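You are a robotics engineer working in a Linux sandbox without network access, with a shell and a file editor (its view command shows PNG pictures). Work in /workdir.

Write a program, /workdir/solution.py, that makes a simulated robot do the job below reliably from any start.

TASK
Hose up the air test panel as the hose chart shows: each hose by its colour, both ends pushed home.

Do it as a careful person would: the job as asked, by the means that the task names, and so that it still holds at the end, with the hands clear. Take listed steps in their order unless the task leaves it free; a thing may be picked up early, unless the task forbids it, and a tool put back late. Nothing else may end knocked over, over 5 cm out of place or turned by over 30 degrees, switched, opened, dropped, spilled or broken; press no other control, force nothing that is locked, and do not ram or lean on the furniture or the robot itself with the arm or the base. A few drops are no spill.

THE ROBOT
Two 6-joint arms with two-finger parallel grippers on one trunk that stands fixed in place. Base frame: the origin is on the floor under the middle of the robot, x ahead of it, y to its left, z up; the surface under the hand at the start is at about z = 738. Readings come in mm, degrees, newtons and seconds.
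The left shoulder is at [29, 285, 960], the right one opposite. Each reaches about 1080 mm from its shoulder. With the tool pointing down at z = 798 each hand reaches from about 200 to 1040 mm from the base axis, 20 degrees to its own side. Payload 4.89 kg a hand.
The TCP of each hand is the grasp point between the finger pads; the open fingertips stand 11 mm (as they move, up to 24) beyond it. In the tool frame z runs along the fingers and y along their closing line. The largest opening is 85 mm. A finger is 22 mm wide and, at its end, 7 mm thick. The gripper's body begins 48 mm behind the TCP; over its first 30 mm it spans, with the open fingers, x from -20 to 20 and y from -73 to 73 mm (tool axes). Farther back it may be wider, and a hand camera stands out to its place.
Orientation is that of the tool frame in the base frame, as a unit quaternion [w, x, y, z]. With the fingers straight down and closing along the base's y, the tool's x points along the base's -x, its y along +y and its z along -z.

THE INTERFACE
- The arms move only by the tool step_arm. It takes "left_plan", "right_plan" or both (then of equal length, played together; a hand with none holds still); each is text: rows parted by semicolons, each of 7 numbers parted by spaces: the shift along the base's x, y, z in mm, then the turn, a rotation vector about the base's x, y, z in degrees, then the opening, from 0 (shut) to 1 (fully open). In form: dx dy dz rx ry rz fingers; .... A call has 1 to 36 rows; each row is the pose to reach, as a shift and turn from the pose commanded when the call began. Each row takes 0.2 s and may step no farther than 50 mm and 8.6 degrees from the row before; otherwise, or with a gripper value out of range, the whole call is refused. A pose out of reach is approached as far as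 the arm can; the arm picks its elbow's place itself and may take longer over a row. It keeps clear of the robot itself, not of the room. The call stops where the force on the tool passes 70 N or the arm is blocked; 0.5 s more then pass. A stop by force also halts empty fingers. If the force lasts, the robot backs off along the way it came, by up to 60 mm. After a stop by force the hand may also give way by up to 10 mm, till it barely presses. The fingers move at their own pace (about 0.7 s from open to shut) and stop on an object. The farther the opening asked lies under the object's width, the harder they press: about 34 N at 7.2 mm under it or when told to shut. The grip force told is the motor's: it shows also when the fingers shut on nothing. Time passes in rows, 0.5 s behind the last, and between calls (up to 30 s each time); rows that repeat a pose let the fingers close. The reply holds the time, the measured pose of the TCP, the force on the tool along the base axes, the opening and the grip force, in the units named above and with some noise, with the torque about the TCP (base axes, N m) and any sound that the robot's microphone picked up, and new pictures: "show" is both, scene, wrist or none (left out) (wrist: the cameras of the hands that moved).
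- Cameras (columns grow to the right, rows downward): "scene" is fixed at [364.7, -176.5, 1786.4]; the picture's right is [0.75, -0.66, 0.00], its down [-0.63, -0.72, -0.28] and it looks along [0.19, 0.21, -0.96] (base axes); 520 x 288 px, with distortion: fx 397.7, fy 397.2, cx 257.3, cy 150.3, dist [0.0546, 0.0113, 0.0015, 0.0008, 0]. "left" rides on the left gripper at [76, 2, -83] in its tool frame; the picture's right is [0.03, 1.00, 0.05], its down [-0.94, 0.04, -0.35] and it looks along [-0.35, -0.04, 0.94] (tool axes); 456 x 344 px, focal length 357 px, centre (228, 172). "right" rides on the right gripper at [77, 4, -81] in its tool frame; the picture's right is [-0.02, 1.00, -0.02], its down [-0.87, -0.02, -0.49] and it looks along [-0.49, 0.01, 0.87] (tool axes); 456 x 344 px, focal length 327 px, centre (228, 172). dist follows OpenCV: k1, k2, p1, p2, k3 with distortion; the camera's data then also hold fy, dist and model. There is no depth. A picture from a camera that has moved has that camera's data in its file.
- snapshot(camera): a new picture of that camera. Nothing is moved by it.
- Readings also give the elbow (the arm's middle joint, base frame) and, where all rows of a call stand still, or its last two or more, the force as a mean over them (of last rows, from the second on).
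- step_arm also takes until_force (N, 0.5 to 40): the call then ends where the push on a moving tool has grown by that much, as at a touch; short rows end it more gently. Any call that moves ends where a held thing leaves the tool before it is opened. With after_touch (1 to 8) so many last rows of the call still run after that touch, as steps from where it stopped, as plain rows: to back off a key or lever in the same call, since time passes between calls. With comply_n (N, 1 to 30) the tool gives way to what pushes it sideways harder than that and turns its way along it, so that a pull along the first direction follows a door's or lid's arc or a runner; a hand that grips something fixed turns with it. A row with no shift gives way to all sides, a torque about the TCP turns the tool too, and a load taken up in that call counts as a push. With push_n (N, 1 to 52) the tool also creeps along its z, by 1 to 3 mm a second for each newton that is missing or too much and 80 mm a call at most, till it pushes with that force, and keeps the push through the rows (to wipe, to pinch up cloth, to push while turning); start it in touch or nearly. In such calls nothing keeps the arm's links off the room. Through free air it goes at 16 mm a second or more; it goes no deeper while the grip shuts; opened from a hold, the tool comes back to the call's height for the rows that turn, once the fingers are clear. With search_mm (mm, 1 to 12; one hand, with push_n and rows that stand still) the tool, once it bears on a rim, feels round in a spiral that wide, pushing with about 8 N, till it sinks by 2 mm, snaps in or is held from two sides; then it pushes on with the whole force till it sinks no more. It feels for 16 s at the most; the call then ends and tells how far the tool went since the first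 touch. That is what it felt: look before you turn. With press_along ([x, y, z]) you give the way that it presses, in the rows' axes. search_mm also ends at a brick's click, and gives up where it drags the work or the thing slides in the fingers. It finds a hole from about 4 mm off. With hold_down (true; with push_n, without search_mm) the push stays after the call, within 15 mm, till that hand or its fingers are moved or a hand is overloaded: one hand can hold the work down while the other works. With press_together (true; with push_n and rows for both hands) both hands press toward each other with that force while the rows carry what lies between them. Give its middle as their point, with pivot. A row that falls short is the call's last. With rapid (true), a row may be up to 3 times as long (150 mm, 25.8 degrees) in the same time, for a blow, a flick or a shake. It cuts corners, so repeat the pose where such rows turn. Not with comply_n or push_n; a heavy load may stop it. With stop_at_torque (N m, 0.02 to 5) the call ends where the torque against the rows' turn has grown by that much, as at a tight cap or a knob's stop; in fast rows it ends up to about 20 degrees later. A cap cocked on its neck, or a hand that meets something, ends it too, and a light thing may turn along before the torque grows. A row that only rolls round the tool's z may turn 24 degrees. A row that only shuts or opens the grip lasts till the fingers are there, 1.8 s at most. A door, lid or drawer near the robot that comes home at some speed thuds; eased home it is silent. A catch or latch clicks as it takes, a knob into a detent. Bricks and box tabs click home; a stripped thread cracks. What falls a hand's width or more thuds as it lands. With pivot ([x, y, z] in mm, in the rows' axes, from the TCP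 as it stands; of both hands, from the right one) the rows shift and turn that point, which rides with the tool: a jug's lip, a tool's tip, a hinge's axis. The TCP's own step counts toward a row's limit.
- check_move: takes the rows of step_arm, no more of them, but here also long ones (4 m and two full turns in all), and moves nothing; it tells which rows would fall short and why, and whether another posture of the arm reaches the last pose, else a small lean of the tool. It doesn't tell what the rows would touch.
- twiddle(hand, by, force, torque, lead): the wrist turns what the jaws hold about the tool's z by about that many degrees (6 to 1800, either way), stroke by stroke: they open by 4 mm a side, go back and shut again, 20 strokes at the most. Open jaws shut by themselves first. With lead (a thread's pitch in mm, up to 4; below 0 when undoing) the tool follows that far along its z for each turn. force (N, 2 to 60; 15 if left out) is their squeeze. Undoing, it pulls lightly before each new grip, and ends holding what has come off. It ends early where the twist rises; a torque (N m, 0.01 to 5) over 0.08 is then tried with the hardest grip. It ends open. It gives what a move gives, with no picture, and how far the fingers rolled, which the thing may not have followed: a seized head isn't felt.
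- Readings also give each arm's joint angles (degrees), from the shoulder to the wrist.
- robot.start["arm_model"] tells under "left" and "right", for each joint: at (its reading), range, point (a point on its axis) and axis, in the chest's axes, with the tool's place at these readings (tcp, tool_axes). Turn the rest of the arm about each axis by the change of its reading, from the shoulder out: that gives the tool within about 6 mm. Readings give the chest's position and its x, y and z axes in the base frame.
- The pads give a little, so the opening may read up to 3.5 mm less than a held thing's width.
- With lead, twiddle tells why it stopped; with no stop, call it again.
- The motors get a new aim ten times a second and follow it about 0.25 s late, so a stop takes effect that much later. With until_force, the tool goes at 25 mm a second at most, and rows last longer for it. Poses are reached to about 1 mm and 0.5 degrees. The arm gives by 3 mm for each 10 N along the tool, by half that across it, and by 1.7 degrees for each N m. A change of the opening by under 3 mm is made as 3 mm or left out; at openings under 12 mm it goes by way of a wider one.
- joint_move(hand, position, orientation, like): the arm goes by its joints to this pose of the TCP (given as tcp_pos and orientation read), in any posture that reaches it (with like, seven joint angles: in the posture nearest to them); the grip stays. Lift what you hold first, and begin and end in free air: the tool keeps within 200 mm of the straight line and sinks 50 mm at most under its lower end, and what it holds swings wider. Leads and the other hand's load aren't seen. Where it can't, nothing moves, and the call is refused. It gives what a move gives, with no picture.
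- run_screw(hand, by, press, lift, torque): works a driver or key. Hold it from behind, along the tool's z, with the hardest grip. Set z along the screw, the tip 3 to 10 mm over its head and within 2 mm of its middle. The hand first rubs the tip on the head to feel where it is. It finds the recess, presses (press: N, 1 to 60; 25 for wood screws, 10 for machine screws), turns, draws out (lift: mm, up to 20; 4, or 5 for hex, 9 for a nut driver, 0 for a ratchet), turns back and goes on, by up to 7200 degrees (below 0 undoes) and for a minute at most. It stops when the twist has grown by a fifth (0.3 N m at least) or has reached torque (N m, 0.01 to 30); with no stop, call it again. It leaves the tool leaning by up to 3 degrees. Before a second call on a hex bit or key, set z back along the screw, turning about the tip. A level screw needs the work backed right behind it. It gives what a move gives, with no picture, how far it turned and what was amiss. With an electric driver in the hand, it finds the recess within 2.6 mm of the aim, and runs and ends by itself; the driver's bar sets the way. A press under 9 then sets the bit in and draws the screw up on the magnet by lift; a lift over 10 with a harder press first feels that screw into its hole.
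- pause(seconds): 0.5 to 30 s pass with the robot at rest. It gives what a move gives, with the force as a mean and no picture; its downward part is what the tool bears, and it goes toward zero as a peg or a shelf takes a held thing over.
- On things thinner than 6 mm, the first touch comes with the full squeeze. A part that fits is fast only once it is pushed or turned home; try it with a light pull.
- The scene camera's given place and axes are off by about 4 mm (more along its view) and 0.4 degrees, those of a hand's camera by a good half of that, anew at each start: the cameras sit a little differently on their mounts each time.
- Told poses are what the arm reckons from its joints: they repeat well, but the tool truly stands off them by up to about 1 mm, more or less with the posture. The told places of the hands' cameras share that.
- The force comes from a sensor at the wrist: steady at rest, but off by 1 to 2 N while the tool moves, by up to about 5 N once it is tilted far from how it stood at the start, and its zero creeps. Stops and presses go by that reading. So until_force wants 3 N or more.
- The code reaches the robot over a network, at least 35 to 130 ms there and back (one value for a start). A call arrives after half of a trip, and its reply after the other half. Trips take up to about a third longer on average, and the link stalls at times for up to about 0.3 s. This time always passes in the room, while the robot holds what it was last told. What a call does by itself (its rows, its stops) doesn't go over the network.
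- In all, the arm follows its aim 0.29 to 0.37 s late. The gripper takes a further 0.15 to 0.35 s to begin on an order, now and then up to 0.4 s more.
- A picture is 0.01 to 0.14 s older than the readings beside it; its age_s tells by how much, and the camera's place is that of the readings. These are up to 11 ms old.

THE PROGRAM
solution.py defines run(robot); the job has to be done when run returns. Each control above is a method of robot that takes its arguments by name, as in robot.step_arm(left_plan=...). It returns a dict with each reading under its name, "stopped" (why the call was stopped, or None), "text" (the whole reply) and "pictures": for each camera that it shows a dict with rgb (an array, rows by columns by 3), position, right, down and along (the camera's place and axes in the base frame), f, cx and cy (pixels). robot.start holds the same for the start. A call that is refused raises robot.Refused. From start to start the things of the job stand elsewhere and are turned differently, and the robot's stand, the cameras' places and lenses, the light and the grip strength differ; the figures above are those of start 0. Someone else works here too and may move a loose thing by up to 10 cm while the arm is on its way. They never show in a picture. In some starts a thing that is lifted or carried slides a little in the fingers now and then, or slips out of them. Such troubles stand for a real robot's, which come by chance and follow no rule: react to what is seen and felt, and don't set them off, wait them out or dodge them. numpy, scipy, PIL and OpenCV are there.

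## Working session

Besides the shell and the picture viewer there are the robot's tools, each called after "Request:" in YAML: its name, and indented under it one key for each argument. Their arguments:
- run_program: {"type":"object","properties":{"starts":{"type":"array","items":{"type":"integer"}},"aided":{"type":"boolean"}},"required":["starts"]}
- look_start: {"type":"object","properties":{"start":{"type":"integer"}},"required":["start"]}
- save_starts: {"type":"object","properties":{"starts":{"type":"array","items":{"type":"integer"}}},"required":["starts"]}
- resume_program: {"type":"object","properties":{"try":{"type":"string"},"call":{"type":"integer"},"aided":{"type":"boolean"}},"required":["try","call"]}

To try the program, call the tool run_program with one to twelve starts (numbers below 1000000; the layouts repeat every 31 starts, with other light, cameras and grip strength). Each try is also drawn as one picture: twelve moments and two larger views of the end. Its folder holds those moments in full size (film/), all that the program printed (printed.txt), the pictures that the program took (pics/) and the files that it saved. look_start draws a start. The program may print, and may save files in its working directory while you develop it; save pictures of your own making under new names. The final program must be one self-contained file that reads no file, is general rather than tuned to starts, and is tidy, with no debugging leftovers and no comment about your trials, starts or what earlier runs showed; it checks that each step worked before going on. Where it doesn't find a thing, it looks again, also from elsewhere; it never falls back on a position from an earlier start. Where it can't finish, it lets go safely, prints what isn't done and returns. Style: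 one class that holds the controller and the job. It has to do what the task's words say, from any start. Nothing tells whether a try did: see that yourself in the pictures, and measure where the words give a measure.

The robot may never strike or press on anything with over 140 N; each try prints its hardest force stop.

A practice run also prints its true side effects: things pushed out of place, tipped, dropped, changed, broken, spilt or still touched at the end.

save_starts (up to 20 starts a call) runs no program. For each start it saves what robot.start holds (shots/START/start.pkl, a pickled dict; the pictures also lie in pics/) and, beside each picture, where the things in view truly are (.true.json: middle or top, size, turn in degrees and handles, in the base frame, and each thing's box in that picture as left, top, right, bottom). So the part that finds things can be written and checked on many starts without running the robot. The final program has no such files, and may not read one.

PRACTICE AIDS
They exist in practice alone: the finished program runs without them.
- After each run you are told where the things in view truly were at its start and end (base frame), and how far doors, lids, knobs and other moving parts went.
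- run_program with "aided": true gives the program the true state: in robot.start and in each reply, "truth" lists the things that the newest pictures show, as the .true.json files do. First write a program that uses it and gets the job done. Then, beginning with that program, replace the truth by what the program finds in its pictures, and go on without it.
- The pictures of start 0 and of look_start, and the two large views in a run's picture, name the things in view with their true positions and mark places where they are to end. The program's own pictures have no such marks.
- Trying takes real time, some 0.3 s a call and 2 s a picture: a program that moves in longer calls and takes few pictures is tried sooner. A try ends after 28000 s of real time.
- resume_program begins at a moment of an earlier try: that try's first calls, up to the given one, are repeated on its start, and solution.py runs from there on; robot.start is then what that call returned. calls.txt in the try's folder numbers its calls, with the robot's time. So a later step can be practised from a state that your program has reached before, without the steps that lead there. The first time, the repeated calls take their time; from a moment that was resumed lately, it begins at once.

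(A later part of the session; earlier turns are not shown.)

Request:
run_program:
  starts: [216,247,278,309,161,178,180,183,184,171,173,176]

```text
start 216: the program ran to its end; ended at 956 s after 441 calls; force stops 0; side effects: none; picture: runs/042_start216/film.png
truly, at the start (base frame, mm): green air hose middle [572.0, 273.0, 740.0]; green hose plug middle [667.0, 317.0, 744.0], turned -84.0 degrees; green hose plug middle [672.0, 243.0, 744.0], turned -88.0 degrees; blue air hose middle [615.0, 88.0, 740.0]; blue hose plug middle [687.0, 161.0, 744.0], turned -59.0 degrees; blue hose plug middle [715.0, 106.0, 744.0], turned -65.0 degrees; black air hose middle [656.0, -34.0, 744.0]; black hose plug middle [744.0, 13.0, 744.0], turned -79.0 degrees; black hose plug middle [758.0, -37.0, 744.0], turned -76.0 degrees; yellow air hose middle [694.0, -41.0, 748.0]; yellow hose plug middle [778.0, -79.0, 745.0], turned 80.0 degrees; yellow hose plug middle [767.0, -101.0, 745.0], turned 38.0 degrees; red air hose middle [712.0, -227.0, 740.0]; red hose plug middle [822.0, -246.0, 744.0], turned -117.0 degrees; red hose plug middle [751.0, -330.0, 744.0], turned -140.0 degrees; black regulator bonnet middle [764.0, -426.0, 774.0], turned -41.0 degrees
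truly, at the end (base frame, mm): green air hose middle [745.0, -103.0, 774.0]; green hose plug middle [811.0, 3.0, 781.0], turned -75.0 degrees; green hose plug middle [853.0, -167.0, 781.0], turned -77.0 degrees; blue air hose middle [658.0, 228.0, 772.0]; blue hose plug middle [735.0, 309.0, 781.0], turned -75.0 degrees; blue hose plug middle [764.0, 192.0, 781.0], turned -76.0 degrees; black air hose middle [771.0, -203.0, 775.0]; black hose plug middle [835.0, -94.0, 781.0], turned -75.0 degrees; black hose plug middle [878.0, -269.0, 781.0], turned -76.0 degrees; yellow air hose middle [686.0, 146.0, 775.0]; yellow hose plug middle [793.0, 76.0, 781.0], turned 103.0 degrees; yellow hose plug middle [747.0, 260.0, 781.0], turned 105.0 degrees; red air hose middle [716.0, 27.0, 775.0]; red hose plug middle [777.0, 139.0, 781.0], turned -76.0 degrees; red hose plug middle [823.0, -45.0, 781.0], turned -77.0 degrees; black regulator bonnet middle [764.0, -426.0, 774.0], turned -41.0 degrees
All hoses are fitted as the chart shows.

start 247: the program ran to its end; ended at 2481 s after 1059 calls; force stops 0; side effects: none; picture: runs/042_start247/film.png
truly, at the start (base frame, mm): green air hose middle [572.0, 273.0, 740.0]; green hose plug middle [667.0, 317.0, 744.0], turned -84.0 degrees; green hose plug middle [672.0, 243.0, 744.0], turned -88.0 degrees; blue air hose middle [615.0, 88.0, 740.0]; blue hose plug middle [687.0, 161.0, 744.0], turned -59.0 degrees; blue hose plug middle [714.0, 106.0, 744.0], turned -65.0 degrees; black air hose middle [656.0, -37.0, 743.0]; black hose plug middle [742.0, 12.0, 744.0], turned -78.0 degrees; black hose plug middle [757.0, -34.0, 744.0], turned -73.0 degrees; yellow air hose middle [696.0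, -45.0, 748.0]; yellow hose plug middle [778.0, -86.0, 745.0], turned 77.0 degrees; yellow hose plug middle [766.0, -108.0, 745.0], turned 35.0 degrees; red air hose middle [713.0, -227.0, 740.0]; red hose plug middle [823.0, -246.0, 744.0], turned -117.0 degrees; red hose plug middle [750.0, -330.0, 744.0], turned -141.0 degrees; black regulator bonnet middle [764.0, -426.0, 774.0], turned -41.0 degrees
truly, at the end (base frame, mm): green air hose middle [745.0, -103.0, 775.0]; green hose plug middle [811.0, 3.0, 781.0], turned -75.0 degrees; green hose plug middle [853.0, -167.0, 781.0], turned -77.0 degrees; blue air hose middle [658.0, 228.0, 771.0]; blue hose plug middle [735.0, 309.0, 781.0], turned -75.0 degrees; blue hose plug middle [764.0, 193.0, 781.0], turned -77.0 degrees; black air hose middle [770.0, -202.0, 778.0]; black hose plug middle [835.0, -94.0, 781.0], turned -76.0 degrees; black hose plug middle [878.0, -268.0, 781.0], turned -77.0 degrees; yellow air hose middle [686.0, 148.0, 775.0]; yellow hose plug middle [793.0, 76.0, 781.0], turned 103.0 degrees; yellow hose plug middle [747.0, 260.0, 781.0], turned 105.0 degrees; red air hose middle [715.0, 27.0, 776.0]; red hose plug middle [777.0, 139.0, 781.0], turned -75.0 degrees; red hose plug middle [823.0, -45.0, 781.0], turned -77.0 degrees; black regulator bonnet middle [764.0, -426.0, 774.0], turned -41.0 degrees
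The yellow hose's free end cannot be taken, so the hose is begun anew from that end.
The red hose's free end cannot be taken, so the hose is begun anew from that end.
The green hose's free end cannot be taken, so the hose is begun anew from that end.
The black hose's free end cannot be taken, so the hose is begun anew from that end.
All hoses are fitted as the chart shows.

start 278: the program ran to its end; ended at 1069 s after 478 calls; force stops 0; side effects: none; picture: runs/042_start278/film.png
truly, at the start (base frame, mm): green air hose middle [572.0, 273.0, 740.0]; green hose plug middle [667.0, 316.0, 744.0], turned -84.0 degrees; green hose plug middle [671.0, 242.0, 744.0], turned -88.0 degrees; blue air hose middle [613.0, 88.0, 740.0]; blue hose plug middle [687.0, 161.0, 744.0], turned -58.0 degrees; blue hose plug middle [712.0, 105.0, 744.0], turned -65.0 degrees; black air hose middle [651.0, -31.0, 743.0]; black hose plug middle [744.0, 10.0, 744.0], turned -82.0 degrees; black hose plug middle [750.0, -41.0, 744.0], turned -78.0 degrees; yellow air hose middle [683.0, -57.0, 760.0]; yellow hose plug middle [766.0, -98.0, 744.0], turned 73.0 degrees; yellow hose plug middle [758.0, -116.0, 747.0], turned 23.0 degrees; red air hose middle [712.0, -228.0, 740.0]; red hose plug middle [824.0, -245.0, 744.0], turned -115.0 degrees; red hose plug middle [749.0, -330.0, 744.0], turned -139.0 degrees; black regulator bonnet middle [764.0, -426.0, 774.0], turned -41.0 degrees
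truly, at the end (base frame, mm): green air hose middle [745.0, -103.0, 775.0]; green hose plug middle [811.0, 3.0, 781.0], turned -75.0 degrees; green hose plug middle [853.0, -167.0, 781.0], turned -77.0 degrees; blue air hose middle [658.0, 228.0, 772.0]; blue hose plug middle [735.0, 309.0, 781.0], turned -75.0 degrees; blue hose plug middle [764.0, 192.0, 781.0], turned -76.0 degrees; black air hose middle [770.0, -203.0, 777.0]; black hose plug middle [835.0, -95.0, 781.0], turned -75.0 degrees; black hose plug middle [878.0, -269.0, 781.0], turned -76.0 degrees; yellow air hose middle [686.0, 147.0, 775.0]; yellow hose plug middle [793.0, 76.0, 781.0], turned 103.0 degrees; yellow hose plug middle [747.0, 260.0, 781.0], turned 105.0 degrees; red air hose middle [716.0, 26.0, 776.0]; red hose plug middle [777.0, 139.0, 781.0], turned -76.0 degrees; red hose plug middle [823.0, -45.0, 781.0], turned -77.0 degrees; black regulator bonnet middle [764.0, -426.0, 774.0], turned -41.0 degrees
All hoses are fitted as the chart shows.

start 309: the program ran to its end; ended at 973 s after 466 calls; force stops 0; side effects: none; picture: runs/042_start309/film.png
truly, at the start (base frame, mm): green air hose middle [572.0, 274.0, 740.0]; green hose plug middle [667.0, 317.0, 744.0], turned -84.0 degrees; green hose plug middle [672.0, 243.0, 744.0], turned -88.0 degrees; blue air hose middle [615.0, 88.0, 740.0]; blue hose plug middle [688.0, 161.0, 744.0], turned -59.0 degrees; blue hose plug middle [714.0, 106.0, 744.0], turned -65.0 degrees; black air hose middle [656.0, -40.0, 743.0]; black hose plug middle [742.0, 10.0, 744.0], turned -78.0 degrees; black hose plug middle [758.0, -39.0, 744.0], turned -74.0 degrees; yellow air hose middle [691.0,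 -60.0, 760.0]; yellow hose plug middle [774.0, -101.0, 744.0], turned 72.0 degrees; yellow hose plug middle [765.0, -118.0, 747.0], turned 23.0 degrees; red air hose middle [713.0, -227.0, 740.0]; red hose plug middle [823.0, -246.0, 744.0], turned -117.0 degrees; red hose plug middle [751.0, -330.0, 744.0], turned -140.0 degrees
truly, at the end (base frame, mm): green air hose middle [745.0, -102.0, 774.0]; green hose plug middle [811.0, 3.0, 781.0], turned -75.0 degrees; green hose plug middle [852.0, -166.0, 781.0], turned -78.0 degrees; blue air hose middle [657.0, 229.0, 772.0]; blue hose plug middle [735.0, 309.0, 781.0], turned -76.0 degrees; blue hose plug middle [764.0, 193.0, 781.0], turned -76.0 degrees; black air hose middle [770.0, -202.0, 774.0]; black hose plug middle [835.0, -94.0, 781.0], turned -75.0 degrees; black hose plug middle [878.0, -269.0, 781.0], turned -77.0 degrees; yellow air hose middle [686.0, 146.0, 774.0]; yellow hose plug middle [793.0, 76.0, 781.0], turned 103.0 degrees; yellow hose plug middle [747.0, 260.0, 781.0], turned 106.0 degrees; red air hose middle [715.0, 27.0, 774.0]; red hose plug middle [777.0, 139.0, 781.0], turned -75.0 degrees; red hose plug middle [823.0, -45.0, 781.0], turned -77.0 degrees
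All hoses are fitted as the chart shows.

start 161: the program ran to its end; ended at 1032 s after 442 calls; force stops 0; side effects: none; picture: runs/042_start161/film.png
truly, at the start (base frame, mm): green air hose middle [547.0, 347.0, 755.0]; green hose plug middle [650.0, 358.0, 756.0], turned -102.0 degrees; green hose plug middle [629.0, 285.0, 756.0], turned -109.0 degrees; blue air hose middle [594.0, 270.0, 752.0]; blue hose plug middle [708.0, 254.0, 755.0], turned -118.0 degrees; blue hose plug middle [585.0, 153.0, 756.0], turned 160.0 degrees; black air hose middle [627.0, -12.0, 752.0]; black hose plug middle [649.0, 90.0, 755.0], turned -30.0 degrees; black hose plug middle [726.0, 32.0, 755.0], turned -57.0 degrees; yellow air hose middle [653.0, -66.0, 763.0]; yellow hose plug middle [747.0, -52.0, 756.0], turned -96.0 degrees; yellow hose plug middle [743.0, -73.0, 756.0], turned -76.0 degrees; red air hose middle [547.0, -92.0, 752.0]; red hose plug middle [640.0, -85.0, 755.0], turned -102.0 degrees; red hose plug middle [644.0, -103.0, 755.0], turned -82.0 degrees; black regulator bonnet middle [646.0, -319.0, 786.0], turned -62.0 degrees
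truly, at the end (base frame, mm): green air hose middle [681.0, -23.0, 788.0]; green hose plug middle [766.0, 67.0, 793.0], turned -87.0 degrees; green hose plug middle [773.0, -107.0, 793.0], turned -89.0 degrees; blue air hose middle [664.0, 310.0, 788.0]; blue hose plug middle [754.0, 382.0, 793.0], turned -87.0 degrees; blue hose plug middle [758.0, 262.0, 793.0], turned -88.0 degrees; black air hose middle [686.0, -126.0, 789.0]; black hose plug middle [770.0, -33.0, 793.0], turned -87.0 degrees; black hose plug middle [777.0, -212.0, 794.0], turned -90.0 degrees; yellow air hose middle [673.0, 233.0, 790.0]; yellow hose plug middle [755.0, 331.0, 793.0], turned -86.0 degrees; yellow hose plug middle [763.0, 142.0, 793.0], turned -88.0 degrees; red air hose middle [678.0, 109.0, 789.0]; red hose plug middle [761.0, 207.0, 793.0], turned -86.0 degrees; red hose plug middle [768.0, 17.0, 793.0], turned -88.0 degrees; black regulator bonnet middle [646.0, -319.0, 786.0], turned -62.0 degrees
All hoses are fitted as the chart shows.

start 178: the program ran to its end; ended at 878 s after 413 calls; force stops 0; side effects: none; picture: runs/042_start178/film.png
truly, at the start (base frame, mm): green air hose middle [542.0, 279.0, 750.0]; green hose plug middle [647.0, 315.0, 754.0], turned -88.0 degrees; green hose plug middle [625.0, 206.0, 754.0], turned -114.0 degrees; blue air hose middle [636.0, 25.0, 755.0]; blue hose plug middle [702.0, 101.0, 754.0], turned -57.0 degrees; blue hose plug middle [730.0, 62.0, 754.0], turned -51.0 degrees; black air hose middle [624.0, -42.0, 753.0]; black hose plug middle [712.0, 1.0, 754.0], turned -79.0 degrees; black hose plug middle [720.0, -28.0, 754.0], turned -66.0 degrees; yellow air hose middle [674.0,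 -94.0, 754.0]; yellow hose plug middle [775.0, -96.0, 754.0], turned -108.0 degrees; yellow hose plug middle [761.0, -144.0, 754.0], turned -103.0 degrees; red air hose middle [618.0, -246.0, 750.0]; red hose plug middle [718.0, -225.0, 754.0], turned -95.0 degrees; red hose plug middle [713.0, -284.0, 754.0], turned -95.0 degrees; black regulator bonnet middle [769.0, -453.0, 785.0], turned -81.0 degrees
truly, at the end (base frame, mm): green air hose middle [734.0, -123.0, 784.0]; green hose plug middle [803.0, -19.0, 791.0], turned -76.0 degrees; green hose plug middle [840.0, -189.0, 791.0], turned -78.0 degrees; blue air hose middle [656.0, 211.0, 781.0]; blue hose plug middle [736.0, 289.0, 791.0], turned -77.0 degrees; blue hose plug middle [762.0, 172.0, 791.0], turned -78.0 degrees; black air hose middle [756.0, -223.0, 786.0]; black hose plug middle [824.0, -117.0, 791.0], turned -77.0 degrees; black hose plug middle [863.0, -292.0, 791.0], turned -79.0 degrees; yellow air hose middle [682.0, 129.0, 783.0]; yellow hose plug middle [747.0, 240.0, 791.0], turned -76.0 degrees; yellow hose plug middle [787.0, 55.0, 791.0], turned -78.0 degrees; red air hose middle [708.0, 7.0, 783.0]; red hose plug middle [773.0, 118.0, 791.0], turned -76.0 degrees; red hose plug middle [814.0, -67.0, 791.0], turned -79.0 degrees; black regulator bonnet middle [769.0, -453.0, 785.0], turned -81.0 degrees
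All hoses are fitted as the chart shows.

start 180: the program ran to its end; ended at 935 s after 426 calls; force stops 0; side effects: none; picture: runs/042_start180/film.png
truly, at the start (base frame, mm): green air hose middle [654.0, 287.0, 735.0]; green hose plug middle [753.0, 235.0, 738.0], turned -133.0 degrees; green hose plug middle [662.0, 179.0, 738.0], turned -157.0 degrees; blue air hose middle [601.0, 118.0, 735.0]; blue hose plug middle [702.0, 100.0, 738.0], turned -118.0 degrees; blue hose plug middle [671.0, 44.0, 738.0], turned -118.0 degrees; black air hose middle [607.0, -4.0, 735.0]; black hose plug middle [710.0, 4.0, 738.0], turned -102.0 degrees; black hose plug middle [694.0, -57.0, 739.0], turned -103.0 degrees; yellow air hose middle [648.0, -83.0, 738.0]; yellow hose plug middle [744.0, -115.0, 738.0], turned -127.0 degrees; yellow hose plug middle [710.0, -165.0, 738.0], turned -127.0 degrees; red air hose middle [549.0, -257.0, 735.0]; red hose plug middle [599.0, -156.0, 738.0], turned -45.0 degrees; red hose plug middle [662.0, -261.0, 738.0], turned -74.0 degrees; black regulator bonnet middle [527.0, -398.0, 771.0], turned -88.0 degrees
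truly, at the end (base frame, mm): green air hose middle [686.0, -115.0, 770.0]; green hose plug middle [792.0, -49.0, 775.0], turned -101.0 degrees; green hose plug middle [756.0, -220.0, 775.0], turned -103.0 degrees; blue air hose middle [753.0, 220.0, 765.0]; blue hose plug middle [858.0, 259.0, 775.0], turned -101.0 degrees; blue hose plug middle [833.0, 142.0, 776.0], turned -102.0 degrees; black air hose middle [666.0, -217.0, 775.0]; black hose plug middle [734.0, -323.0, 776.0], turned 78.0 degrees; black hose plug middle [771.0, -147.0, 775.0], turned 79.0 degrees; yellow air hose middle [743.0, 135.0, 768.0]; yellow hose plug middle [847.0, 210.0, 776.0], turned -101.0 degrees; yellow hose plug middle [808.0, 25.0, 776.0], turned -103.0 degrees; red air hose middle [717.0, 13.0, 768.0]; red hose plug middle [821.0, 88.0, 776.0], turned -101.0 degrees; red hose plug middle [782.0, -97.0, 776.0], turned -103.0 degrees; black regulator bonnet middle [527.0, -398.0, 771.0], turned -88.0 degrees
All hoses are fitted as the chart shows.

start 183: the program ran to its end; ended at 896 s after 409 calls; force stops 0; side effects: none; picture: runs/042_start183/film.png
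truly, at the start (base frame, mm): green air hose middle [564.0, 155.0, 749.0]; green hose plug middle [602.0, 260.0, 752.0], turned -39.0 degrees; green hose plug middle [676.0, 167.0, 752.0], turned -66.0 degrees; blue air hose middle [626.0, 22.0, 751.0]; blue hose plug middle [709.0, 80.0, 752.0], turned -76.0 degrees; blue hose plug middle [730.0, 11.0, 753.0], turned -77.0 degrees; black air hose middle [611.0, -24.0, 751.0]; black hose plug middle [707.0, -47.0, 752.0], turned -120.0 degrees; black hose plug middle [694.0, -75.0, 752.0], turned -106.0 degrees; yellow air hose middle [603.0, -163.0, 749.0]; yellow hose plug middle [695.0, -121.0, 752.0], turned -83.0 degrees; yellow hose plug middle [703.0, -181.0, 752.0], turned -82.0 degrees; red air hose middle [499.0, -215.0, 749.0]; red hose plug middle [593.0, -245.0, 752.0], turned -125.0 degrees; red hose plug middle [574.0, -282.0, 752.0], turned -116.0 degrees; black regulator bonnet middle [614.0, -489.0, 785.0], turned -60.0 degrees
truly, at the end (base frame, mm): green air hose middle [692.0, -145.0, 783.0]; green hose plug middle [782.0, -59.0, 789.0], turned -90.0 degrees; green hose plug middle [781.0, -234.0, 789.0], turned -91.0 degrees; blue air hose middle [689.0, 197.0, 780.0]; blue hose plug middle [783.0, 256.0, 789.0], turned -90.0 degrees; blue hose plug middle [783.0, 136.0, 789.0], turned -90.0 degrees; black air hose middle [693.0, -248.0, 785.0]; black hose plug middle [781.0, -159.0, 789.0], turned -90.0 degrees; black hose plug middle [780.0, -339.0, 789.0], turned -90.0 degrees; yellow air hose middle [696.0, 112.0, 782.0]; yellow hose plug middle [783.0, 206.0, 789.0], turned -90.0 degrees; yellow hose plug middle [782.0, 16.0, 789.0], turned -91.0 degrees; red air hose middle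 [695.0, -13.0, 782.0]; red hose plug middle [782.0, 81.0, 789.0], turned -90.0 degrees; red hose plug middle [781.0, -109.0, 789.0], turned -91.0 degrees; black regulator bonnet middle [614.0, -489.0, 785.0], turned -60.0 degrees
All hoses are fitted as the chart shows.

start 184: the program ran to its end; ended at 1051 s after 500 calls; force stops 1, the hardest at 70 N; side effects: none; picture: runs/042_start184/film.png
truly, at the start (base frame, mm): green air hose middle [689.0, 184.0, 738.0]; green hose plug middle [732.0, 274.0, 741.0], turned -52.0 degrees; green hose plug middle [779.0, 230.0, 741.0], turned -39.0 degrees; blue air hose middle [674.0, 89.0, 738.0]; blue hose plug middle [769.0, 124.0, 741.0], turned -87.0 degrees; blue hose plug middle [771.0, 64.0, 741.0], turned -87.0 degrees; black air hose middle [686.0, -37.0, 738.0]; black hose plug middle [774.0, 9.0, 741.0], turned -80.0 degrees; black hose plug middle [785.0, -50.0, 741.0], turned -80.0 degrees; yellow air hose middle [701.0, -109.0, 740.0]; yellow hose plug middle [801.0, -102.0, 741.0], turned -105.0 degrees; yellow hose plug middle [786.0, -164.0, 741.0], turned -104.0 degrees; red air hose middle [717.0, -305.0, 738.0]; red hose plug middle [807.0, -248.0, 741.0], turned -76.0 degrees; red hose plug middle [815.0, -342.0, 741.0], turned -91.0 degrees; black regulator bonnet middle [808.0, -475.0, 775.0], turned -108.0 degrees
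truly, at the end (base frame, mm): green air hose middle [771.0, -112.0, 772.0]; green hose plug middle [840.0, -11.0, 779.0], turned -79.0 degrees; green hose plug middle [872.0, -182.0, 778.0], turned -80.0 degrees; blue air hose middle [701.0, 223.0, 769.0]; blue hose plug middle [782.0, 298.0, 779.0], turned -78.0 degrees; blue hose plug middle [804.0, 181.0, 778.0], turned -80.0 degrees; black air hose middle [790.0, -214.0, 773.0]; black hose plug middle [858.0, -110.0, 779.0], turned -78.0 degrees; black hose plug middle [892.0, -286.0, 779.0], turned -79.0 degrees; yellow air hose middle [725.0, 141.0, 770.0]; yellow hose plug middle [791.0, 249.0, 779.0], turned -78.0 degrees; yellow hose plug middle [826.0, 63.0, 779.0], turned -81.0 degrees; red air hose middle [748.0, 18.0, 771.0]; red hose plug middle [814.0, 127.0, 779.0], turned -78.0 degrees; red hose plug middle [849.0, -60.0, 779.0], turned -80.0 degrees; black regulator bonnet middle [808.0, -475.0, 775.0], turned -108.0 degrees
A yellow plug did not go home and will be taken anew.
All hoses are fitted as the chart shows.

start 171: the program ran to its end; ended at 1057 s after 496 calls; force stops 0; side effects: none; picture: runs/042_start171/film.png
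truly, at the start (base frame, mm): green air hose middle [573.0, 235.0, 742.0]; green hose plug middle [670.0, 268.0, 746.0], turned -88.0 degrees; green hose plug middle [672.0, 208.0, 746.0], turned -88.0 degrees; blue air hose middle [577.0, 15.0, 745.0]; blue hose plug middle [667.0, 61.0, 746.0], turned -80.0 degrees; blue hose plug middle [678.0, 10.0, 747.0], turned -76.0 degrees; black air hose middle [668.0, -4.0, 742.0]; black hose plug middle [765.0, 31.0, 746.0], turned -87.0 degrees; black hose plug middle [768.0, -29.0, 746.0], turned -87.0 degrees; yellow air hose middle [684.0, -170.0, 742.0]; yellow hose plug middle [777.0, -122.0, 746.0], turned -80.0 degrees; yellow hose plug middle [785.0, -189.0, 746.0], turned -83.0 degrees; red air hose middle [772.0, -343.0, 742.0]; red hose plug middle [709.0, -275.0, 746.0], turned 12.0 degrees; red hose plug middle [783.0, -227.0, 746.0], turned -3.0 degrees; black regulator bonnet middle [739.0, -462.0, 778.0], turned -31.0 degrees
truly, at the end (base frame, mm): green air hose middle [742.0, -102.0, 777.0]; green hose plug middle [808.0, 4.0, 783.0], turned -75.0 degrees; green hose plug middle [851.0, -165.0, 783.0], turned -76.0 degrees; blue air hose middle [653.0, 229.0, 773.0]; blue hose plug middle [731.0, 310.0, 783.0], turned -75.0 degrees; blue hose plug middle [760.0, 193.0, 783.0], turned -76.0 degrees; black air hose middle [768.0, -201.0, 778.0]; black hose plug middle [833.0, -93.0, 783.0], turned -76.0 degrees; black hose plug middle [877.0, -267.0, 783.0], turned -76.0 degrees; yellow air hose middle [682.0, 148.0, 775.0]; yellow hose plug middle [743.0, 261.0, 783.0], turned -75.0 degrees; yellow hose plug middle [790.0, 77.0, 783.0], turned -76.0 degrees; red air hose middle [712.0, 28.0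, 776.0]; red hose plug middle [774.0, 140.0, 783.0], turned -76.0 degrees; red hose plug middle [820.0, -44.0, 783.0], turned -77.0 degrees; black regulator bonnet middle [739.0, -462.0, 778.0], turned -31.0 degrees
The red hose's free end cannot be taken, so the hose is begun anew from that end.
All hoses are fitted as the chart shows.

start 173: the program ran to its end; ended at 1055 s after 489 calls; force stops 0; side effects: none; picture: runs/042_start173/film.png
truly, at the start (base frame, mm): green air hose middle [534.0, 201.0, 748.0]; green hose plug middle [606.0, 282.0, 748.0], turned -60.0 degrees; green hose plug middle [638.0, 186.0, 748.0], turned -77.0 degrees; blue air hose middle [545.0, 126.0, 745.0]; blue hose plug middle [644.0, 156.0, 748.0], turned -88.0 degrees; blue hose plug middle [636.0, 83.0, 748.0], turned -98.0 degrees; black air hose middle [648.0, 97.0, 748.0]; black hose plug middle [732.0, 160.0, 748.0], turned -88.0 degrees; black hose plug middle [734.0, 100.0, 748.0], turned -88.0 degrees; yellow air hose middle [617.0, -56.0, 745.0]; yellow hose plug middle [706.0, -2.0, 748.0], turned -78.0 degrees; yellow hose plug middle [716.0, -86.0, 748.0], turned -87.0 degrees; red air hose middle [610.0, -132.0, 747.0]; red hose plug middle [711.0, -138.0, 748.0], turned -113.0 degrees; red hose plug middle [684.0, -203.0, 748.0], turned -116.0 degrees; black regulator bonnet middle [598.0, -429.0, 781.0], turned -116.0 degrees
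truly, at the end (base frame, mm): green air hose middle [658.0, -103.0, 781.0]; green hose plug middle [754.0, -26.0, 786.0], turned -95.0 degrees; green hose plug middle [736.0, -200.0, 786.0], turned -97.0 degrees; blue air hose middle [689.0, 238.0, 777.0]; blue hose plug middle [788.0, 287.0, 786.0], turned -95.0 degrees; blue hose plug middle [775.0, 168.0, 786.0], turned -97.0 degrees; black air hose middle [651.0, -218.0, 783.0]; black hose plug middle [744.0, -126.0, 785.0], turned -96.0 degrees; black hose plug middle [725.0, -304.0, 786.0], turned -98.0 degrees; yellow air hose middle [688.0, 152.0, 779.0]; yellow hose plug middle [782.0, 237.0, 786.0], turned -95.0 degrees; yellow hose plug middle [762.0, 49.0, 786.0], turned -97.0 degrees; red air hose middle [675.0, 28.0, 779.0]; red hose plug middle [769.0, 113.0, 786.0], turned -95.0 degrees; red hose plug middle [749.0, -75.0, 786.0], turned -97.0 degrees; black regulator bonnet middle [598.0, -429.0, 781.0], turned -116.0 degrees
The black hose's free end cannot be taken, so the hose is begun anew from that end.
All hoses are fitted as the chart shows.

start 176: the program ran to its end; ended at 911 s after 424 calls; force stops 0; side effects: none; picture: runs/042_start176/film.png
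truly, at the start (base frame, mm): green air hose middle [773.0, 321.0, 736.0]; green hose plug middle [854.0, 267.0, 739.0], turned -141.0 degrees; green hose plug middle [827.0, 240.0, 739.0], turned -129.0 degrees; blue air hose middle [780.0, 130.0, 736.0]; blue hose plug middle [879.0, 140.0, 739.0], turned -101.0 degrees; blue hose plug middle [868.0, 82.0, 739.0], turned -101.0 degrees; black air hose middle [761.0, -14.0, 736.0]; black hose plug middle [866.0, 20.0, 739.0], turned -90.0 degrees; black hose plug middle [837.0, -93.0, 739.0], turned -118.0 degrees; yellow air hose middle [726.0, -213.0, 739.0]; yellow hose plug middle [750.0, -106.0, 740.0], turned -37.0 degrees; yellow hose plug middle [830.0, -181.0, 739.0], turned -45.0 degrees; red air hose middle [655.0, -211.0, 736.0]; red hose plug middle [759.0, -214.0, 740.0], turned -122.0 degrees; red hose plug middle [724.0, -279.0, 739.0], turned -95.0 degrees; black regulator bonnet middle [683.0, -495.0, 772.0], turned -127.0 degrees
truly, at the end (base frame, mm): green air hose middle [788.0, -90.0, 773.0]; green hose plug middle [887.0, -17.0, 777.0], turned -98.0 degrees; green hose plug middle [862.0, -190.0, 777.0], turned -99.0 degrees; blue air hose middle [831.0, 249.0, 768.0]; blue hose plug middle [932.0, 295.0, 777.0], turned -98.0 degrees; blue hose plug middle [915.0, 176.0, 777.0], turned -98.0 degrees; black air hose middle [774.0, -193.0, 774.0]; black hose plug middle [873.0, -116.0, 777.0], turned -98.0 degrees; black hose plug middle [847.0, -294.0, 777.0], turned -98.0 degrees; yellow air hose middle [827.0, 164.0, 770.0]; yellow hose plug middle [924.0, 245.0, 777.0], turned -97.0 degrees; yellow hose plug middle [897.0, 57.0, 777.0], turned -99.0 degrees; red air hose middle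 [810.0, 40.0, 772.0]; red hose plug middle [907.0, 122.0, 777.0], turned -98.0 degrees; red hose plug middle [880.0, -66.0, 777.0], turned -98.0 degrees; black regulator bonnet middle [683.0, -495.0, 772.0], turned -127.0 degrees
All hoses are fitted as the chart shows.
```

```bash
cd /workdir && md5sum solution.py solution_042.py && wc -l solution.py && ls && ls dev && ls -d */ | head -50 && grep -n -i -E "open\(|pickle|truth|dbg|debug|imwrite|np\.load|np\.save" solution.py | head
```

```text
bd3fbe68e3e819c76b9a190d73fa2c47  solution.py
bd3fbe68e3e819c76b9a190d73fa2c47  solution_042.py
1230 solution.py
dev
pics
runs
shots
solution.py
solution_033.py
solution_036.py
solution_039.py
solution_042.py
src
src_013
src_018
src_022
src_028
src_030
src_033
src_036
src_039
src_042
start0
a.png
b.png
base.py
brief.sh
build.sh
c.png
clean.py
crop.py
ed.py
ev.py
final.sh
hooks.py
landing.py
last.py
lint.py
maps.py
mont.py
pl.py
pushes.py
res.sh
run_collect.py
run_dev.py
run_exp1.py
run_exp2.py
run_exp3.py
run_exp4.py
run_exp5.py
run_final.py
run_park.py
run_res.py
s0.png
scenes.png
seat.py
surv.py
t1.py
t10.py
t11.py
t12.py
t13.py
t14.py
t15.py
t16.py
t17.py
t18.py
t19.py
t2.py
t20.py
t21.py
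t22.py
t23.py
t24.py
t3.py
t4.py
t5.py
t6.py
t7.py
t7b.py
t8.py
t9.py
util.py
why.py
wr.png
dev/
pics/
runs/
shots/
src/
src_013/
src_018/
src_022/
src_028/
src_030/
src_033/
src_036/
src_039/
src_042/
start0/
```

```bash
cd /workdir && cat dev/last.py; find . -maxdepth 3 -type d -name "*184*" | head
```

```text
import sys,glob,re,numpy as np
from PIL import Image,ImageDraw
rows=[]
for st in sys.argv[2:]:
    d=f'/workdir/runs/{sys.argv[1]}_start{st}/pics/'
    ims=[]
    for h in ('left','right'):
        f=max(glob.glob(d+f'*_{h}.png'),key=lambda p:int(re.search(r'(\d+)_'+h,p).group(1)))
        im=Image.open(f).convert('RGB').rotate(180).resize((600,452)); ImageDraw.Draw(im).text((4,4),st+' '+h,fill=(255,255,0)); ims.append(np.array(im))
    rows.append(np.hstack(ims))
Image.fromarray(np.vstack(rows)).save('/tmp/last.png')
./runs/042_start184
```

```bash
cd /workdir && ls runs/042_start184 && cat runs/042_start184/printed.txt && grep -n -i -E "force|stop" runs/042_start184/calls.txt | cut -c1-260 | head -60
```

```text
calls.txt
film
film.png
pics
printed.txt
solution.py
A yellow plug did not go home and will be taken anew.
All hoses are fitted as the chart shows.
```

```bash
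cd /workdir && sed -n 1,420p solution.py
```

```text
"""Hose up the air test panel as its chart shows.

Lengths are in mm, angles in degrees, forces in N. Places on the bench are given in the panel's
frame: s runs along the row of ports from the left one, d from the ports toward the robot, and
h up from the bench.
"""
from collections import Counter, namedtuple
from itertools import product
from types import SimpleNamespace

import cv2
import numpy as np
from scipy import ndimage
from scipy.optimize import least_squares
from scipy.spatial import cKDTree
from scipy.spatial.transform import Rotation

HANDS = ("left", "right")
SIDE = {"left": 1, "right": -1}
OTHER = {"left": "right", "right": "left"}
UP = np.array([0.0, 0.0, 1.0])
FULL_OPENING = 85.0
FINGER_WIDTH = 22.0

# The panel's design; its place and its exact measures are taken from the pictures.
PORT_PATTERN = np.array([0, 50, 120, 175, 240, 315, 365, 415, 490, 595], float)
PORT_HEIGHT = 45.0
COLLAR_DEPTH = 1.2          # from a collar's face to its middle
PANEL_PROFILE = ((-3, 12), (1, 52), (-18, 78), (-33, 125))      # (d, h) of its outer edges
PARTS_PROFILE = ((664, 10), (666, 40), (676, 80))               # (s, h) of the room that other parts take beside it
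NOMINAL_BENCH = 738.0

# A plug's design, measured from the front of its sleeve; its size is taken from the pictures.
STEM = 14.0
SLEEVE_RADIUS, NECK_RADIUS, HOSE_RADIUS = 7.3, 4.1, 2.75
BARREL, SLEEVE = 24.5, 33.0

MAP_CORNER = np.array([-70, 0])     # the bench is mapped at 1 mm a pixel, from this (s, d) on
MAP_SIZE = np.array([720, 480])

PLUG_OPENING, HOSE_OPENING, WIDE_OPENING = 22.0, 17.0, 60.0
PITCHES = (15, 20, 25, 30, 35)      # how far a hand may lean as it holds a plug
GRIP_SETBACK = 14.0         # from a sleeve's front to the middle of the fingers
CARRY_HEIGHT = 235.0        # of a held plug whose hose hangs clear of the bench
LANDING_HEIGHT = 150.0      # of a held plug whose mate has come down on the bench
FITTED_DEPTH = 205.0        # how far a hose reaches out from the panel while it is fitted
RUN_IN = {1: 100, -1: 10}   # how far to the right of its port a left or a right end sets its mate down
PARKING_ROW = 275.0         # d of the plugs of a hose that waits its turn
FIRM_PUSH, HARDEST_PUSH = 38.0, 58.0
ARM_STIFFNESS = 3.1         # N per mm toward the panel
NOSE_UP = 1.5               # of a plug that is pushed: the arm gives by about as much
GIVE = np.array([0, 0.25, 0.35, 0, 5, 3])           # mm per N and degrees per N m that a pushed plug yields
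ROCK = np.array([0, 0, 0, 0, 1.7, 1.0])             # how far a plug is rocked under load
UNSURE = np.array([0, 0, 0, 0.15, 0.15, 0.15])      # loads that may be mere noise

# How a hose sits in a hand. front is the held point in the tool frame: a sleeve's front, or a spot on the tube that
# is lead behind the plug. side is 1 at the hose's left end; pitch and yaw point the held end at the panel.
Grip = namedtuple("Grip", "hand colour width front side pitch size yaw lead", defaults=(0, 1.0, 0, 0))


# ---------------------------------------------------------------------------- geometry

def unit(vector):
    return vector / np.linalg.norm(vector, axis=-1, keepdims=True)


def direction(yaw, rise=0.0):
    yaw, rise = np.radians([yaw, rise])
    return np.array([np.cos(yaw) * np.cos(rise), np.sin(yaw) * np.cos(rise), np.sin(rise)])


def attitude(yaw, pitch, roll=0.0):
    """Tool axes with the fingers down, leaning ahead by pitch and sideways by roll."""
    return Rotation.from_euler("ZXY", [yaw, roll, 180 - pitch], degrees=True)


def held_axis(pitch):
    """In the frame of a tool that leans by pitch, the level line ahead."""
    return attitude(0, pitch).inv().apply([1.0, 0, 0])


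def project(view, points):
    local = (np.asarray(points) - view.origin) @ view.axes
    return view.f * local[..., :2] / np.maximum(local[..., 2:], 1.0) + view.centre


def cast(view, pixels, z):
    """Where the rays through these pixels meet the level plane at height z."""
    flat = (np.asarray(pixels, float) - view.centre) / view.f
    rays = np.concatenate([flat, np.ones_like(flat[..., :1])], -1) @ view.axes.T
    return view.origin + rays * (z - view.origin[2]) / np.minimum(rays[..., 2:], -1e-3)


def sample(image, pixels):
    """Bilinear values of an image at a two-dimensional array of pixels; zero outside it."""
    return cv2.remap(image.astype(np.float32), pixels.astype(np.float32), None, cv2.INTER_LINEAR)


def box_corners(xs, ys, zs):
    return np.array(np.meshgrid(xs, ys, zs), float).reshape(3, -1).T


def finger_length(opening):
    """How far the fingertips stand beyond the TCP."""
    return 24.8 - 13.8 * (max(opening, 0) / FULL_OPENING) ** 2.6


def finger_drop(turn, opening):
    """How far the fingers' lowest corner lies under the TCP."""
    half = opening / 2 + 7
    tips = box_corners([-FINGER_WIDTH / 2, FINGER_WIDTH / 2], [-half, half], [finger_length(opening)])
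    return -turn.apply(tips)[:, 2].min()


def within_hand(points, opening):
    """Which points of the tool frame the fingers, the knuckles, the gripper's body or the camera would touch."""
    x, y, up = points[:, 0], abs(points[:, 1]), finger_length(opening) - points[:, 2]
    breadth = np.interp(up, [18, 22, 100, 105], [FINGER_WIDTH / 2, 14, 14, 45])
    span = opening / 2 + np.interp(up, [0, 12, 39, 48, 100], [9, 12, 12, 30, 36])
    links = (up > 38) & (abs(x) < 20) & (y < opening / 2 + 15)
    camera = (up > 94) & (0 < x) & (x < 99) & (y < 27)
    return links | camera | (up > -1) & (abs(x) < breadth) & (y < span)


def make_view(reply, hand):
    """A hand camera's picture as a pinhole view, with a mask of what the fingers leave free."""
    picture = reply["pictures"][hand]
    rgb, f = np.asarray(picture["rgb"]), picture["f"]
    cx, cy = picture["cx"], picture["cy"]
    if picture.get("dist") is not None:
        lens = np.array([[f, 0, cx], [0, picture.get("fy", f), cy], [0, 0, 1]])
        pinhole = np.array([[f, 0, cx], [0, f, cy], [0, 0, 1]])
        rgb = cv2.undistort(rgb, lens, np.asarray(picture["dist"], float), None, pinhole)
    view = SimpleNamespace(
        hand=hand, rgb=rgb.astype(np.float32), f=f, centre=np.array([cx, cy]) - 0.5,
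        origin=np.array(picture["position"], float),
        axes=np.array([picture["right"], picture["down"], picture["along"]], float).T)
    tcp, turn = pose_of(reply, hand)
    half = reply[hand + "_gripper_width"] / 2
    tip = finger_length(2 * half) + 5
    finger = np.vstack([box_corners([-14, 14], [half - 4, half + 12], [-15, tip]),
                        box_corners([-22, 22], [half - 10, half + 42], [-60, tip - 42])])
    view.free = np.ones(rgb.shape[:2], np.uint8)
    for side in (1, -1):
        outline = project(view, tcp + turn.apply(finger * [1, side, 1]))
        cv2.fillConvexPoly(view.free, cv2.convexHull(outline.astype(np.int32)), 0)
    return view


def remounted(view, correction):
    """The view with its camera shifted and turned in its own axes."""
    turn = Rotation.from_rotvec(correction[3:], degrees=True).as_matrix()
    return SimpleNamespace(**{**vars(view), "origin": view.origin + view.axes @ correction[:3],
                              "axes": view.axes @ turn})


def pose_of(reply, hand):
    return (np.array(reply[hand + "_tcp_pos"], float),
            Rotation.from_quat(np.roll(reply[hand + "_orientation"], -1)))


# ---------------------------------------------------------------------------- seeing the panel

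def blueness(rgb):
    return rgb[..., 2] - 0.7 * rgb[..., 0] - 0.3 * rgb[..., 1]


def blue_dots(view, z):
    """Small round blue spots, cast on the plane at height z."""
    blue = blueness(view.rgb)
    core = cv2.GaussianBlur(blue, (0, 0), 2.0)
    radius = np.hypot(*np.mgrid[-11:12, -11:12])
    around = ndimage.maximum_filter(cv2.GaussianBlur(blue, (0, 0), 1.5), footprint=abs(radius - 10) < 0.7)
    peaks = (core == ndimage.maximum_filter(core, 13)) & (core - around > 5) & (view.free > 0)
    return cast(view, np.argwhere(peaks)[:, ::-1], z)


def match_port_row(dots):
    """The first port's place and the step per mm along the row that fit most dots, or None."""
    if len(dots) < 2:
        return None
    dots = dots[:, :2]
    tree = cKDTree(dots)
    first, second = np.triu_indices(len(PORT_PATTERN), 3)
    spans = PORT_PATTERN[second] - PORT_PATTERN[first]
    best, best_score = None, 6.0
    for a in dots:
        for b in dots[(a[1] - dots[:, 1]) > 1.5 * abs(a[0] - dots[:, 0]) + 100]:
            for k in np.flatnonzero(abs(np.linalg.norm(b - a) / spans - 1) < 0.1):
                row = a + np.outer(PORT_PATTERN - PORT_PATTERN[first[k]], (b - a) / spans[k])
                gaps, nearest = tree.query(row)
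                score = np.exp(-(gaps / 10) ** 2).sum()
                if score > best_score:
                    best, best_score = (gaps < 12, nearest), score
    if best is None:
        return None
    step, origin = np.polyfit(PORT_PATTERN[best[0]], dots[best[1][best[0]]], 1)
    return origin, step


def find_collar(view, guess, across, reach):
    """The pixel of the blue collar within reach of guess, or None; across lies along the row."""
    cell = 0.25
    ticks = np.arange(-10 - reach, 10 + reach + cell / 2, cell)
    pixels = project(view, guess + ticks[None, :, None] * across + ticks[:, None, None] * UP)
    radius = np.hypot(*np.mgrid[-40:41, -40:41]) * cell
    ring = cv2.GaussianBlur(((radius > 3.9) & (radius < 7.4)).astype(np.float32), (0, 0), 2.5)
    match = cv2.matchTemplate(sample(blueness(view.rgb), pixels), ring, cv2.TM_CCOEFF_NORMED)
    row, col = np.unravel_index(match.argmax(), match.shape)
    inside = 0 < min(row, col) and max(row, col) < len(match) - 1
    if not inside or match[row, col] < 0.6 or sample(view.free, pixels)[row:row + 81, col:col + 81].min() < 1:
        return None
    shift = [(line[0] - line[2]) / (2 * (line[0] - 2 * line[1] + line[2]) - 1e-9)
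             for line in (match[row, col - 1:col + 2], match[row - 1:row + 2, col])]
    offset = (np.array([col, row]) + shift) * cell - reach
    return project(view, guess + offset[0] * across + offset[1] * UP)


def adjust_panel(sightings, origin, yaw, spacing):
    """Fit the row of ports, each camera's mount and each arm's small offset to the sightings."""
    def unpack(x):
        along = np.r_[0, spacing[1:] + x[4:13]]
        ports = origin + x[:3] + np.outer(along, direction(yaw + x[3] - 90))
        return SimpleNamespace(ports=ports, yaw=yaw + x[3], spacing=along,
                               mount={"left": x[13:19], "right": x[19:25]},
                               offset={"left": x[25:28], "right": -x[25:28]})

    def residuals(x):
        fit = unpack(x)
        errors = [(project(remounted(view, fit.mount[view.hand]), fit.ports[ports] + fit.offset[view.hand])
                   - pixels).ravel() / 0.4 for view, ports, pixels in sightings]
        doubt = np.r_[[30] * 9, [2.0] * 3, [0.3] * 3, [2.0] * 3, [0.3] * 3, [0.7] * 3]
        return np.concatenate(errors + [x[4:] / doubt])

    solution = least_squares(residuals, np.zeros(28), loss="soft_l1", f_scale=2.0)
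    fit = unpack(solution.x)
    fit.error = 0.4 * np.percentile(abs(solution.fun[:-24]), 80)
    return fit


# ---------------------------------------------------------------------------- seeing hoses and chart

HUES = {"red": (-25, 18), "yellow": (33, 68), "green": (100, 170), "blue": (190, 245)}
COLOURS = (*HUES, "black")


def balanced(rgb, valid):
    """The picture with its prevailing grey made neutral."""
    pixels = rgb[valid]
    tint = np.ptp(pixels, axis=1) / (pixels.max(axis=1) + 1)
    grey = np.median(pixels[tint <= max(0.3, np.percentile(tint, 20))], axis=0) + 1
    return (rgb * (grey.mean() / grey)).astype(np.float32)


def colour_masks(rgb, ground):
    """For each hose colour, where a balanced picture shows it; ground is the background's brightness."""
    hue, saturation, value = cv2.split(cv2.cvtColor(rgb, cv2.COLOR_RGB2HSV))
    vivid = (saturation > 0.4) & (saturation * value > 0.12 * ground)
    masks = {colour: vivid & ((hue - low) % 360 < high - low) for colour, (low, high) in HUES.items()}
    masks["black"] = (value < 0.5 * ground) & (saturation * value < 0.1 * ground)
    return masks


def colour_strength(rgb, colour):
    """How strongly each pixel shows a colour; it falls most steeply at a hose's edge."""
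    red, green, blue = cv2.split(20 * np.sqrt(rgb + 5))
    return {"red": red - green, "yellow": np.minimum(red, green) - blue, "green": green - np.maximum(red, blue),
            "blue": blue - (red + green) / 2, "black": -40 * np.log(rgb.max(axis=2) + 10)}[colour]


def chart_colours(view, middle, across):
    """The colour of the chart's line under each port, or None; the ports run along across."""
    rgb = cv2.GaussianBlur(view.rgb, (0, 0), 0.8)
    paper = cv2.morphologyEx(cv2.GaussianBlur(rgb, (0, 0), 1.0), cv2.MORPH_CLOSE, np.ones((21, 21)))
    masks = colour_masks(rgb / (paper + 1), 1.0)
    labels = np.select([masks[colour] for colour in COLOURS], np.arange(len(COLOURS)) + 1).astype(np.uint8)
    rightward = project(view, middle + across) - project(view, middle)
    count, votes = len(PORT_PATTERN), Counter()
    for angle in np.degrees(np.arctan2(rightward[1], rightward[0])) + np.arange(-20, 21):
        turn = cv2.getRotationMatrix2D(tuple(view.centre), angle, 1)
        for row in cv2.warpAffine(labels, turn, labels.shape[::-1], flags=cv2.INTER_NEAREST):
            cuts = np.flatnonzero(np.diff(row)) + 1
            strokes = [((a + b) / 2, COLOURS[row[a] - 1]) for a, b in zip(cuts, cuts[1:]) if row[a] and 1 < b - a < 15]
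            for first in range(len(strokes) - count + 1):
                places, colours = zip(*strokes[first:first + count])
                shares = (np.array(places) - places[0]) / (places[-1] - places[0])
                if set(Counter(colours).values()) == {2} and abs(shares - PORT_PATTERN / PORT_PATTERN[-1]).max() < 0.07:
                    votes[colours] += 1
    for colours, score in votes.most_common(1):
        if score >= max(5, 0.8 * sum(votes.values())):
            return colours
    return None


def disc(radius):
    return cv2.getStructuringElement(cv2.MORPH_ELLIPSE, (2 * radius + 1, 2 * radius + 1))


def distance_to(mask):
    return np.minimum(cv2.distanceTransform((~mask).astype(np.uint8), cv2.DIST_L2, 5), 1000)


def spots(mask):
    """The (s, d) of a bench map's marked pixels."""
    return np.argwhere(mask)[:, ::-1] + MAP_CORNER


def stitch(views, points):
    """One evenly lit picture of these points from the nearest views, and where any view saw them."""
    picture = np.full(points.shape, 128, np.float32)
    nearness = np.zeros(points.shape[:2])
    for view in views:
        pixels = project(view, points)
        seen = sample(view.free, pixels) > 0.999
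        if seen.any():
            rgb = balanced(sample(view.rgb, pixels), seen)
            near = seen / np.linalg.norm(points - view.origin, axis=-1)
            picture[near > nearness] = rgb[near > nearness] * 128 / np.median(rgb[seen])
            nearness = np.maximum(near, nearness)
    return picture, nearness > 0


def hose_masks(picture, seen):
    """Where each hose lies in a picture of the bench."""
    ground = cv2.medianBlur(picture.max(axis=2).clip(0, 255).astype(np.uint8), 61).astype(np.float32)
    picture = cv2.GaussianBlur(picture, (0, 0), 0.7)
    masks = colour_masks(picture, ground)
    for colour, mask in masks.items():
        strength = colour_strength(picture, colour) - colour_strength(cv2.merge([ground] * 3), colour)
        mask &= seen & (strength > 0.5 * cv2.dilate(strength * mask, disc(4)))
        mask = cv2.morphologyEx(mask.astype(np.uint8), cv2.MORPH_CLOSE, disc(2))
        _, pieces, stats, _ = cv2.connectedComponentsWithStats(mask)
        masks[colour] = (mask > 0) & (stats[pieces, cv2.CC_STAT_AREA] > 60)
    return masks


def turned(s, d, angle):
    """Offsets on the bench as ahead and to the left, for a heading turned by angle from facing the panel."""
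    cos, sin = direction(angle)[:2]
    return -s * sin - d * cos, -s * cos + d * sin


def heading(angle):
    """The (s, d) of a step along a heading."""
    return -direction(angle)[1::-1]


def turned_grid(angle, radius):
    return turned(*np.mgrid[-radius:radius + 1, -radius:radius + 1][::-1], angle)


def find_plugs(mask, count):
    """Up to count plugs in a hose's mask: the (s, d) of each sleeve's front, and its heading."""
    angles, scores = np.arange(-180, 180, 6), []
    padded = np.pad(mask, 12).astype(np.float32)
    left, top, width, height = cv2.boundingRect(cv2.dilate(padded.astype(np.uint8), disc(4)))
    if not width:
        return []
    for angle in angles:
        x, y = turned_grid(angle, 44)
        zones = ((1.0, -23, -1, -1, 5.5), (0.3, -40, -23, -1, 2), (-0.6, 1.5, 7, -1, 7), (-0.6, -23, 3, 8.5, 12),
                 (-0.3, -40, -32, 6, 10))
        kernel = 0
        for weight, rear, front, inner, outer in zones:
            zone = (rear < x) & (x < front) & (inner < abs(y)) & (abs(y) < outer)
            kernel = kernel + weight * zone / zone.sum()
        scores.append(cv2.filter2D(padded[top:top + height, left:left + width], -1, kernel,
                                   borderType=cv2.BORDER_CONSTANT))
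    scores = ndimage.gaussian_filter(np.array(scores), 0.7, mode="wrap")
    d, s = np.mgrid[top:top + height, left:left + width] - 12
    fronts = np.stack([s, d], -1) + MAP_CORNER
    middles = fronts - np.array([BARREL / 2 * heading(angle) for angle in angles])[:, None, None]
    plugs = []
    while len(plugs) < count and scores.max() > 0.88:
        best = np.unravel_index(scores.argmax(), scores.shape)
        plugs.append(SimpleNamespace(spot=fronts[best[1:]], angle=angles[best[0]], score=scores[best]))
        scores[np.linalg.norm(middles - middles[best], axis=-1) < 13] = 0
    mark_ends(plugs, mask)
    return plugs


def mark_ends(plugs, mask):
    """Give each plug its side: 1 at the left end of the hose's U, -1 at the right end."""
    thick = distance_to(mask) < 3
    looped = (ndimage.binary_fill_holes(thick) & ~thick).sum() > 800
    for plug, mate in zip(plugs, plugs[::-1]):
        body = spots(mask).mean(axis=0) - plug.spot
        line = heading(plug.angle) if looped or mate is plug else mate.spot - plug.spot
        plug.side = 1 if line[0] * body[1] > line[1] * body[0] else -1


def find_holds(mask, clutter):
    """Rows of (s, d, heading) where a hose runs fairly straight with room for a finger on each side."""
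    holds = []
    ridge = cv2.GaussianBlur(mask.astype(np.float32), (0, 0), 2.0)
    for angle in range(-90, 90, 10):
        x, y = turned_grid(angle, 26)
        line, flanks = (abs(x) < 8) & (abs(y) < 1), (abs(x) < 13) & (abs(y) > 6.5) & (abs(y) < 17)
        along = cv2.filter2D(ridge, -1, line / line.sum())
        beside = cv2.filter2D(clutter.astype(np.float32), -1, flanks * 1.0)
        holds.append((along, beside))
    along, beside = np.moveaxis(np.array(holds), 1, 0)
    best = along.argmax(axis=0)
    good = mask & (along.max(axis=0) > np.maximum(0.5, 0.93 * cv2.dilate(along.max(axis=0), disc(2))))
    good &= (np.take_along_axis(beside, best[None], 0)[0] < 4) & (distance_to(distance_to(~mask) > 5.3) > 24)
    good &= distance_to(clutter & ~mask) > 13
    return np.c_[spots(good), 10 * best[good] - 90]


def line_through(points):
    """The middle of these (s, d), the heading along which they lie, and how widely they scatter across it."""
    spreads, axes = np.linalg.eigh(np.cov(points.T))
    return points.mean(axis=0), (np.degrees(np.arctan2(*axes[:, 1])) + 90) % 180 - 90, np.sqrt(abs(spreads[0]))


def lies_on(upper, lower):
    """Whether one hose's mask cuts through the other's."""
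    def pieces_touching(mask, other):
        _, pieces = cv2.connectedComponents(mask.astype(np.uint8))
        return len(np.unique(pieces[mask & (distance_to(other) < 4)]))
```

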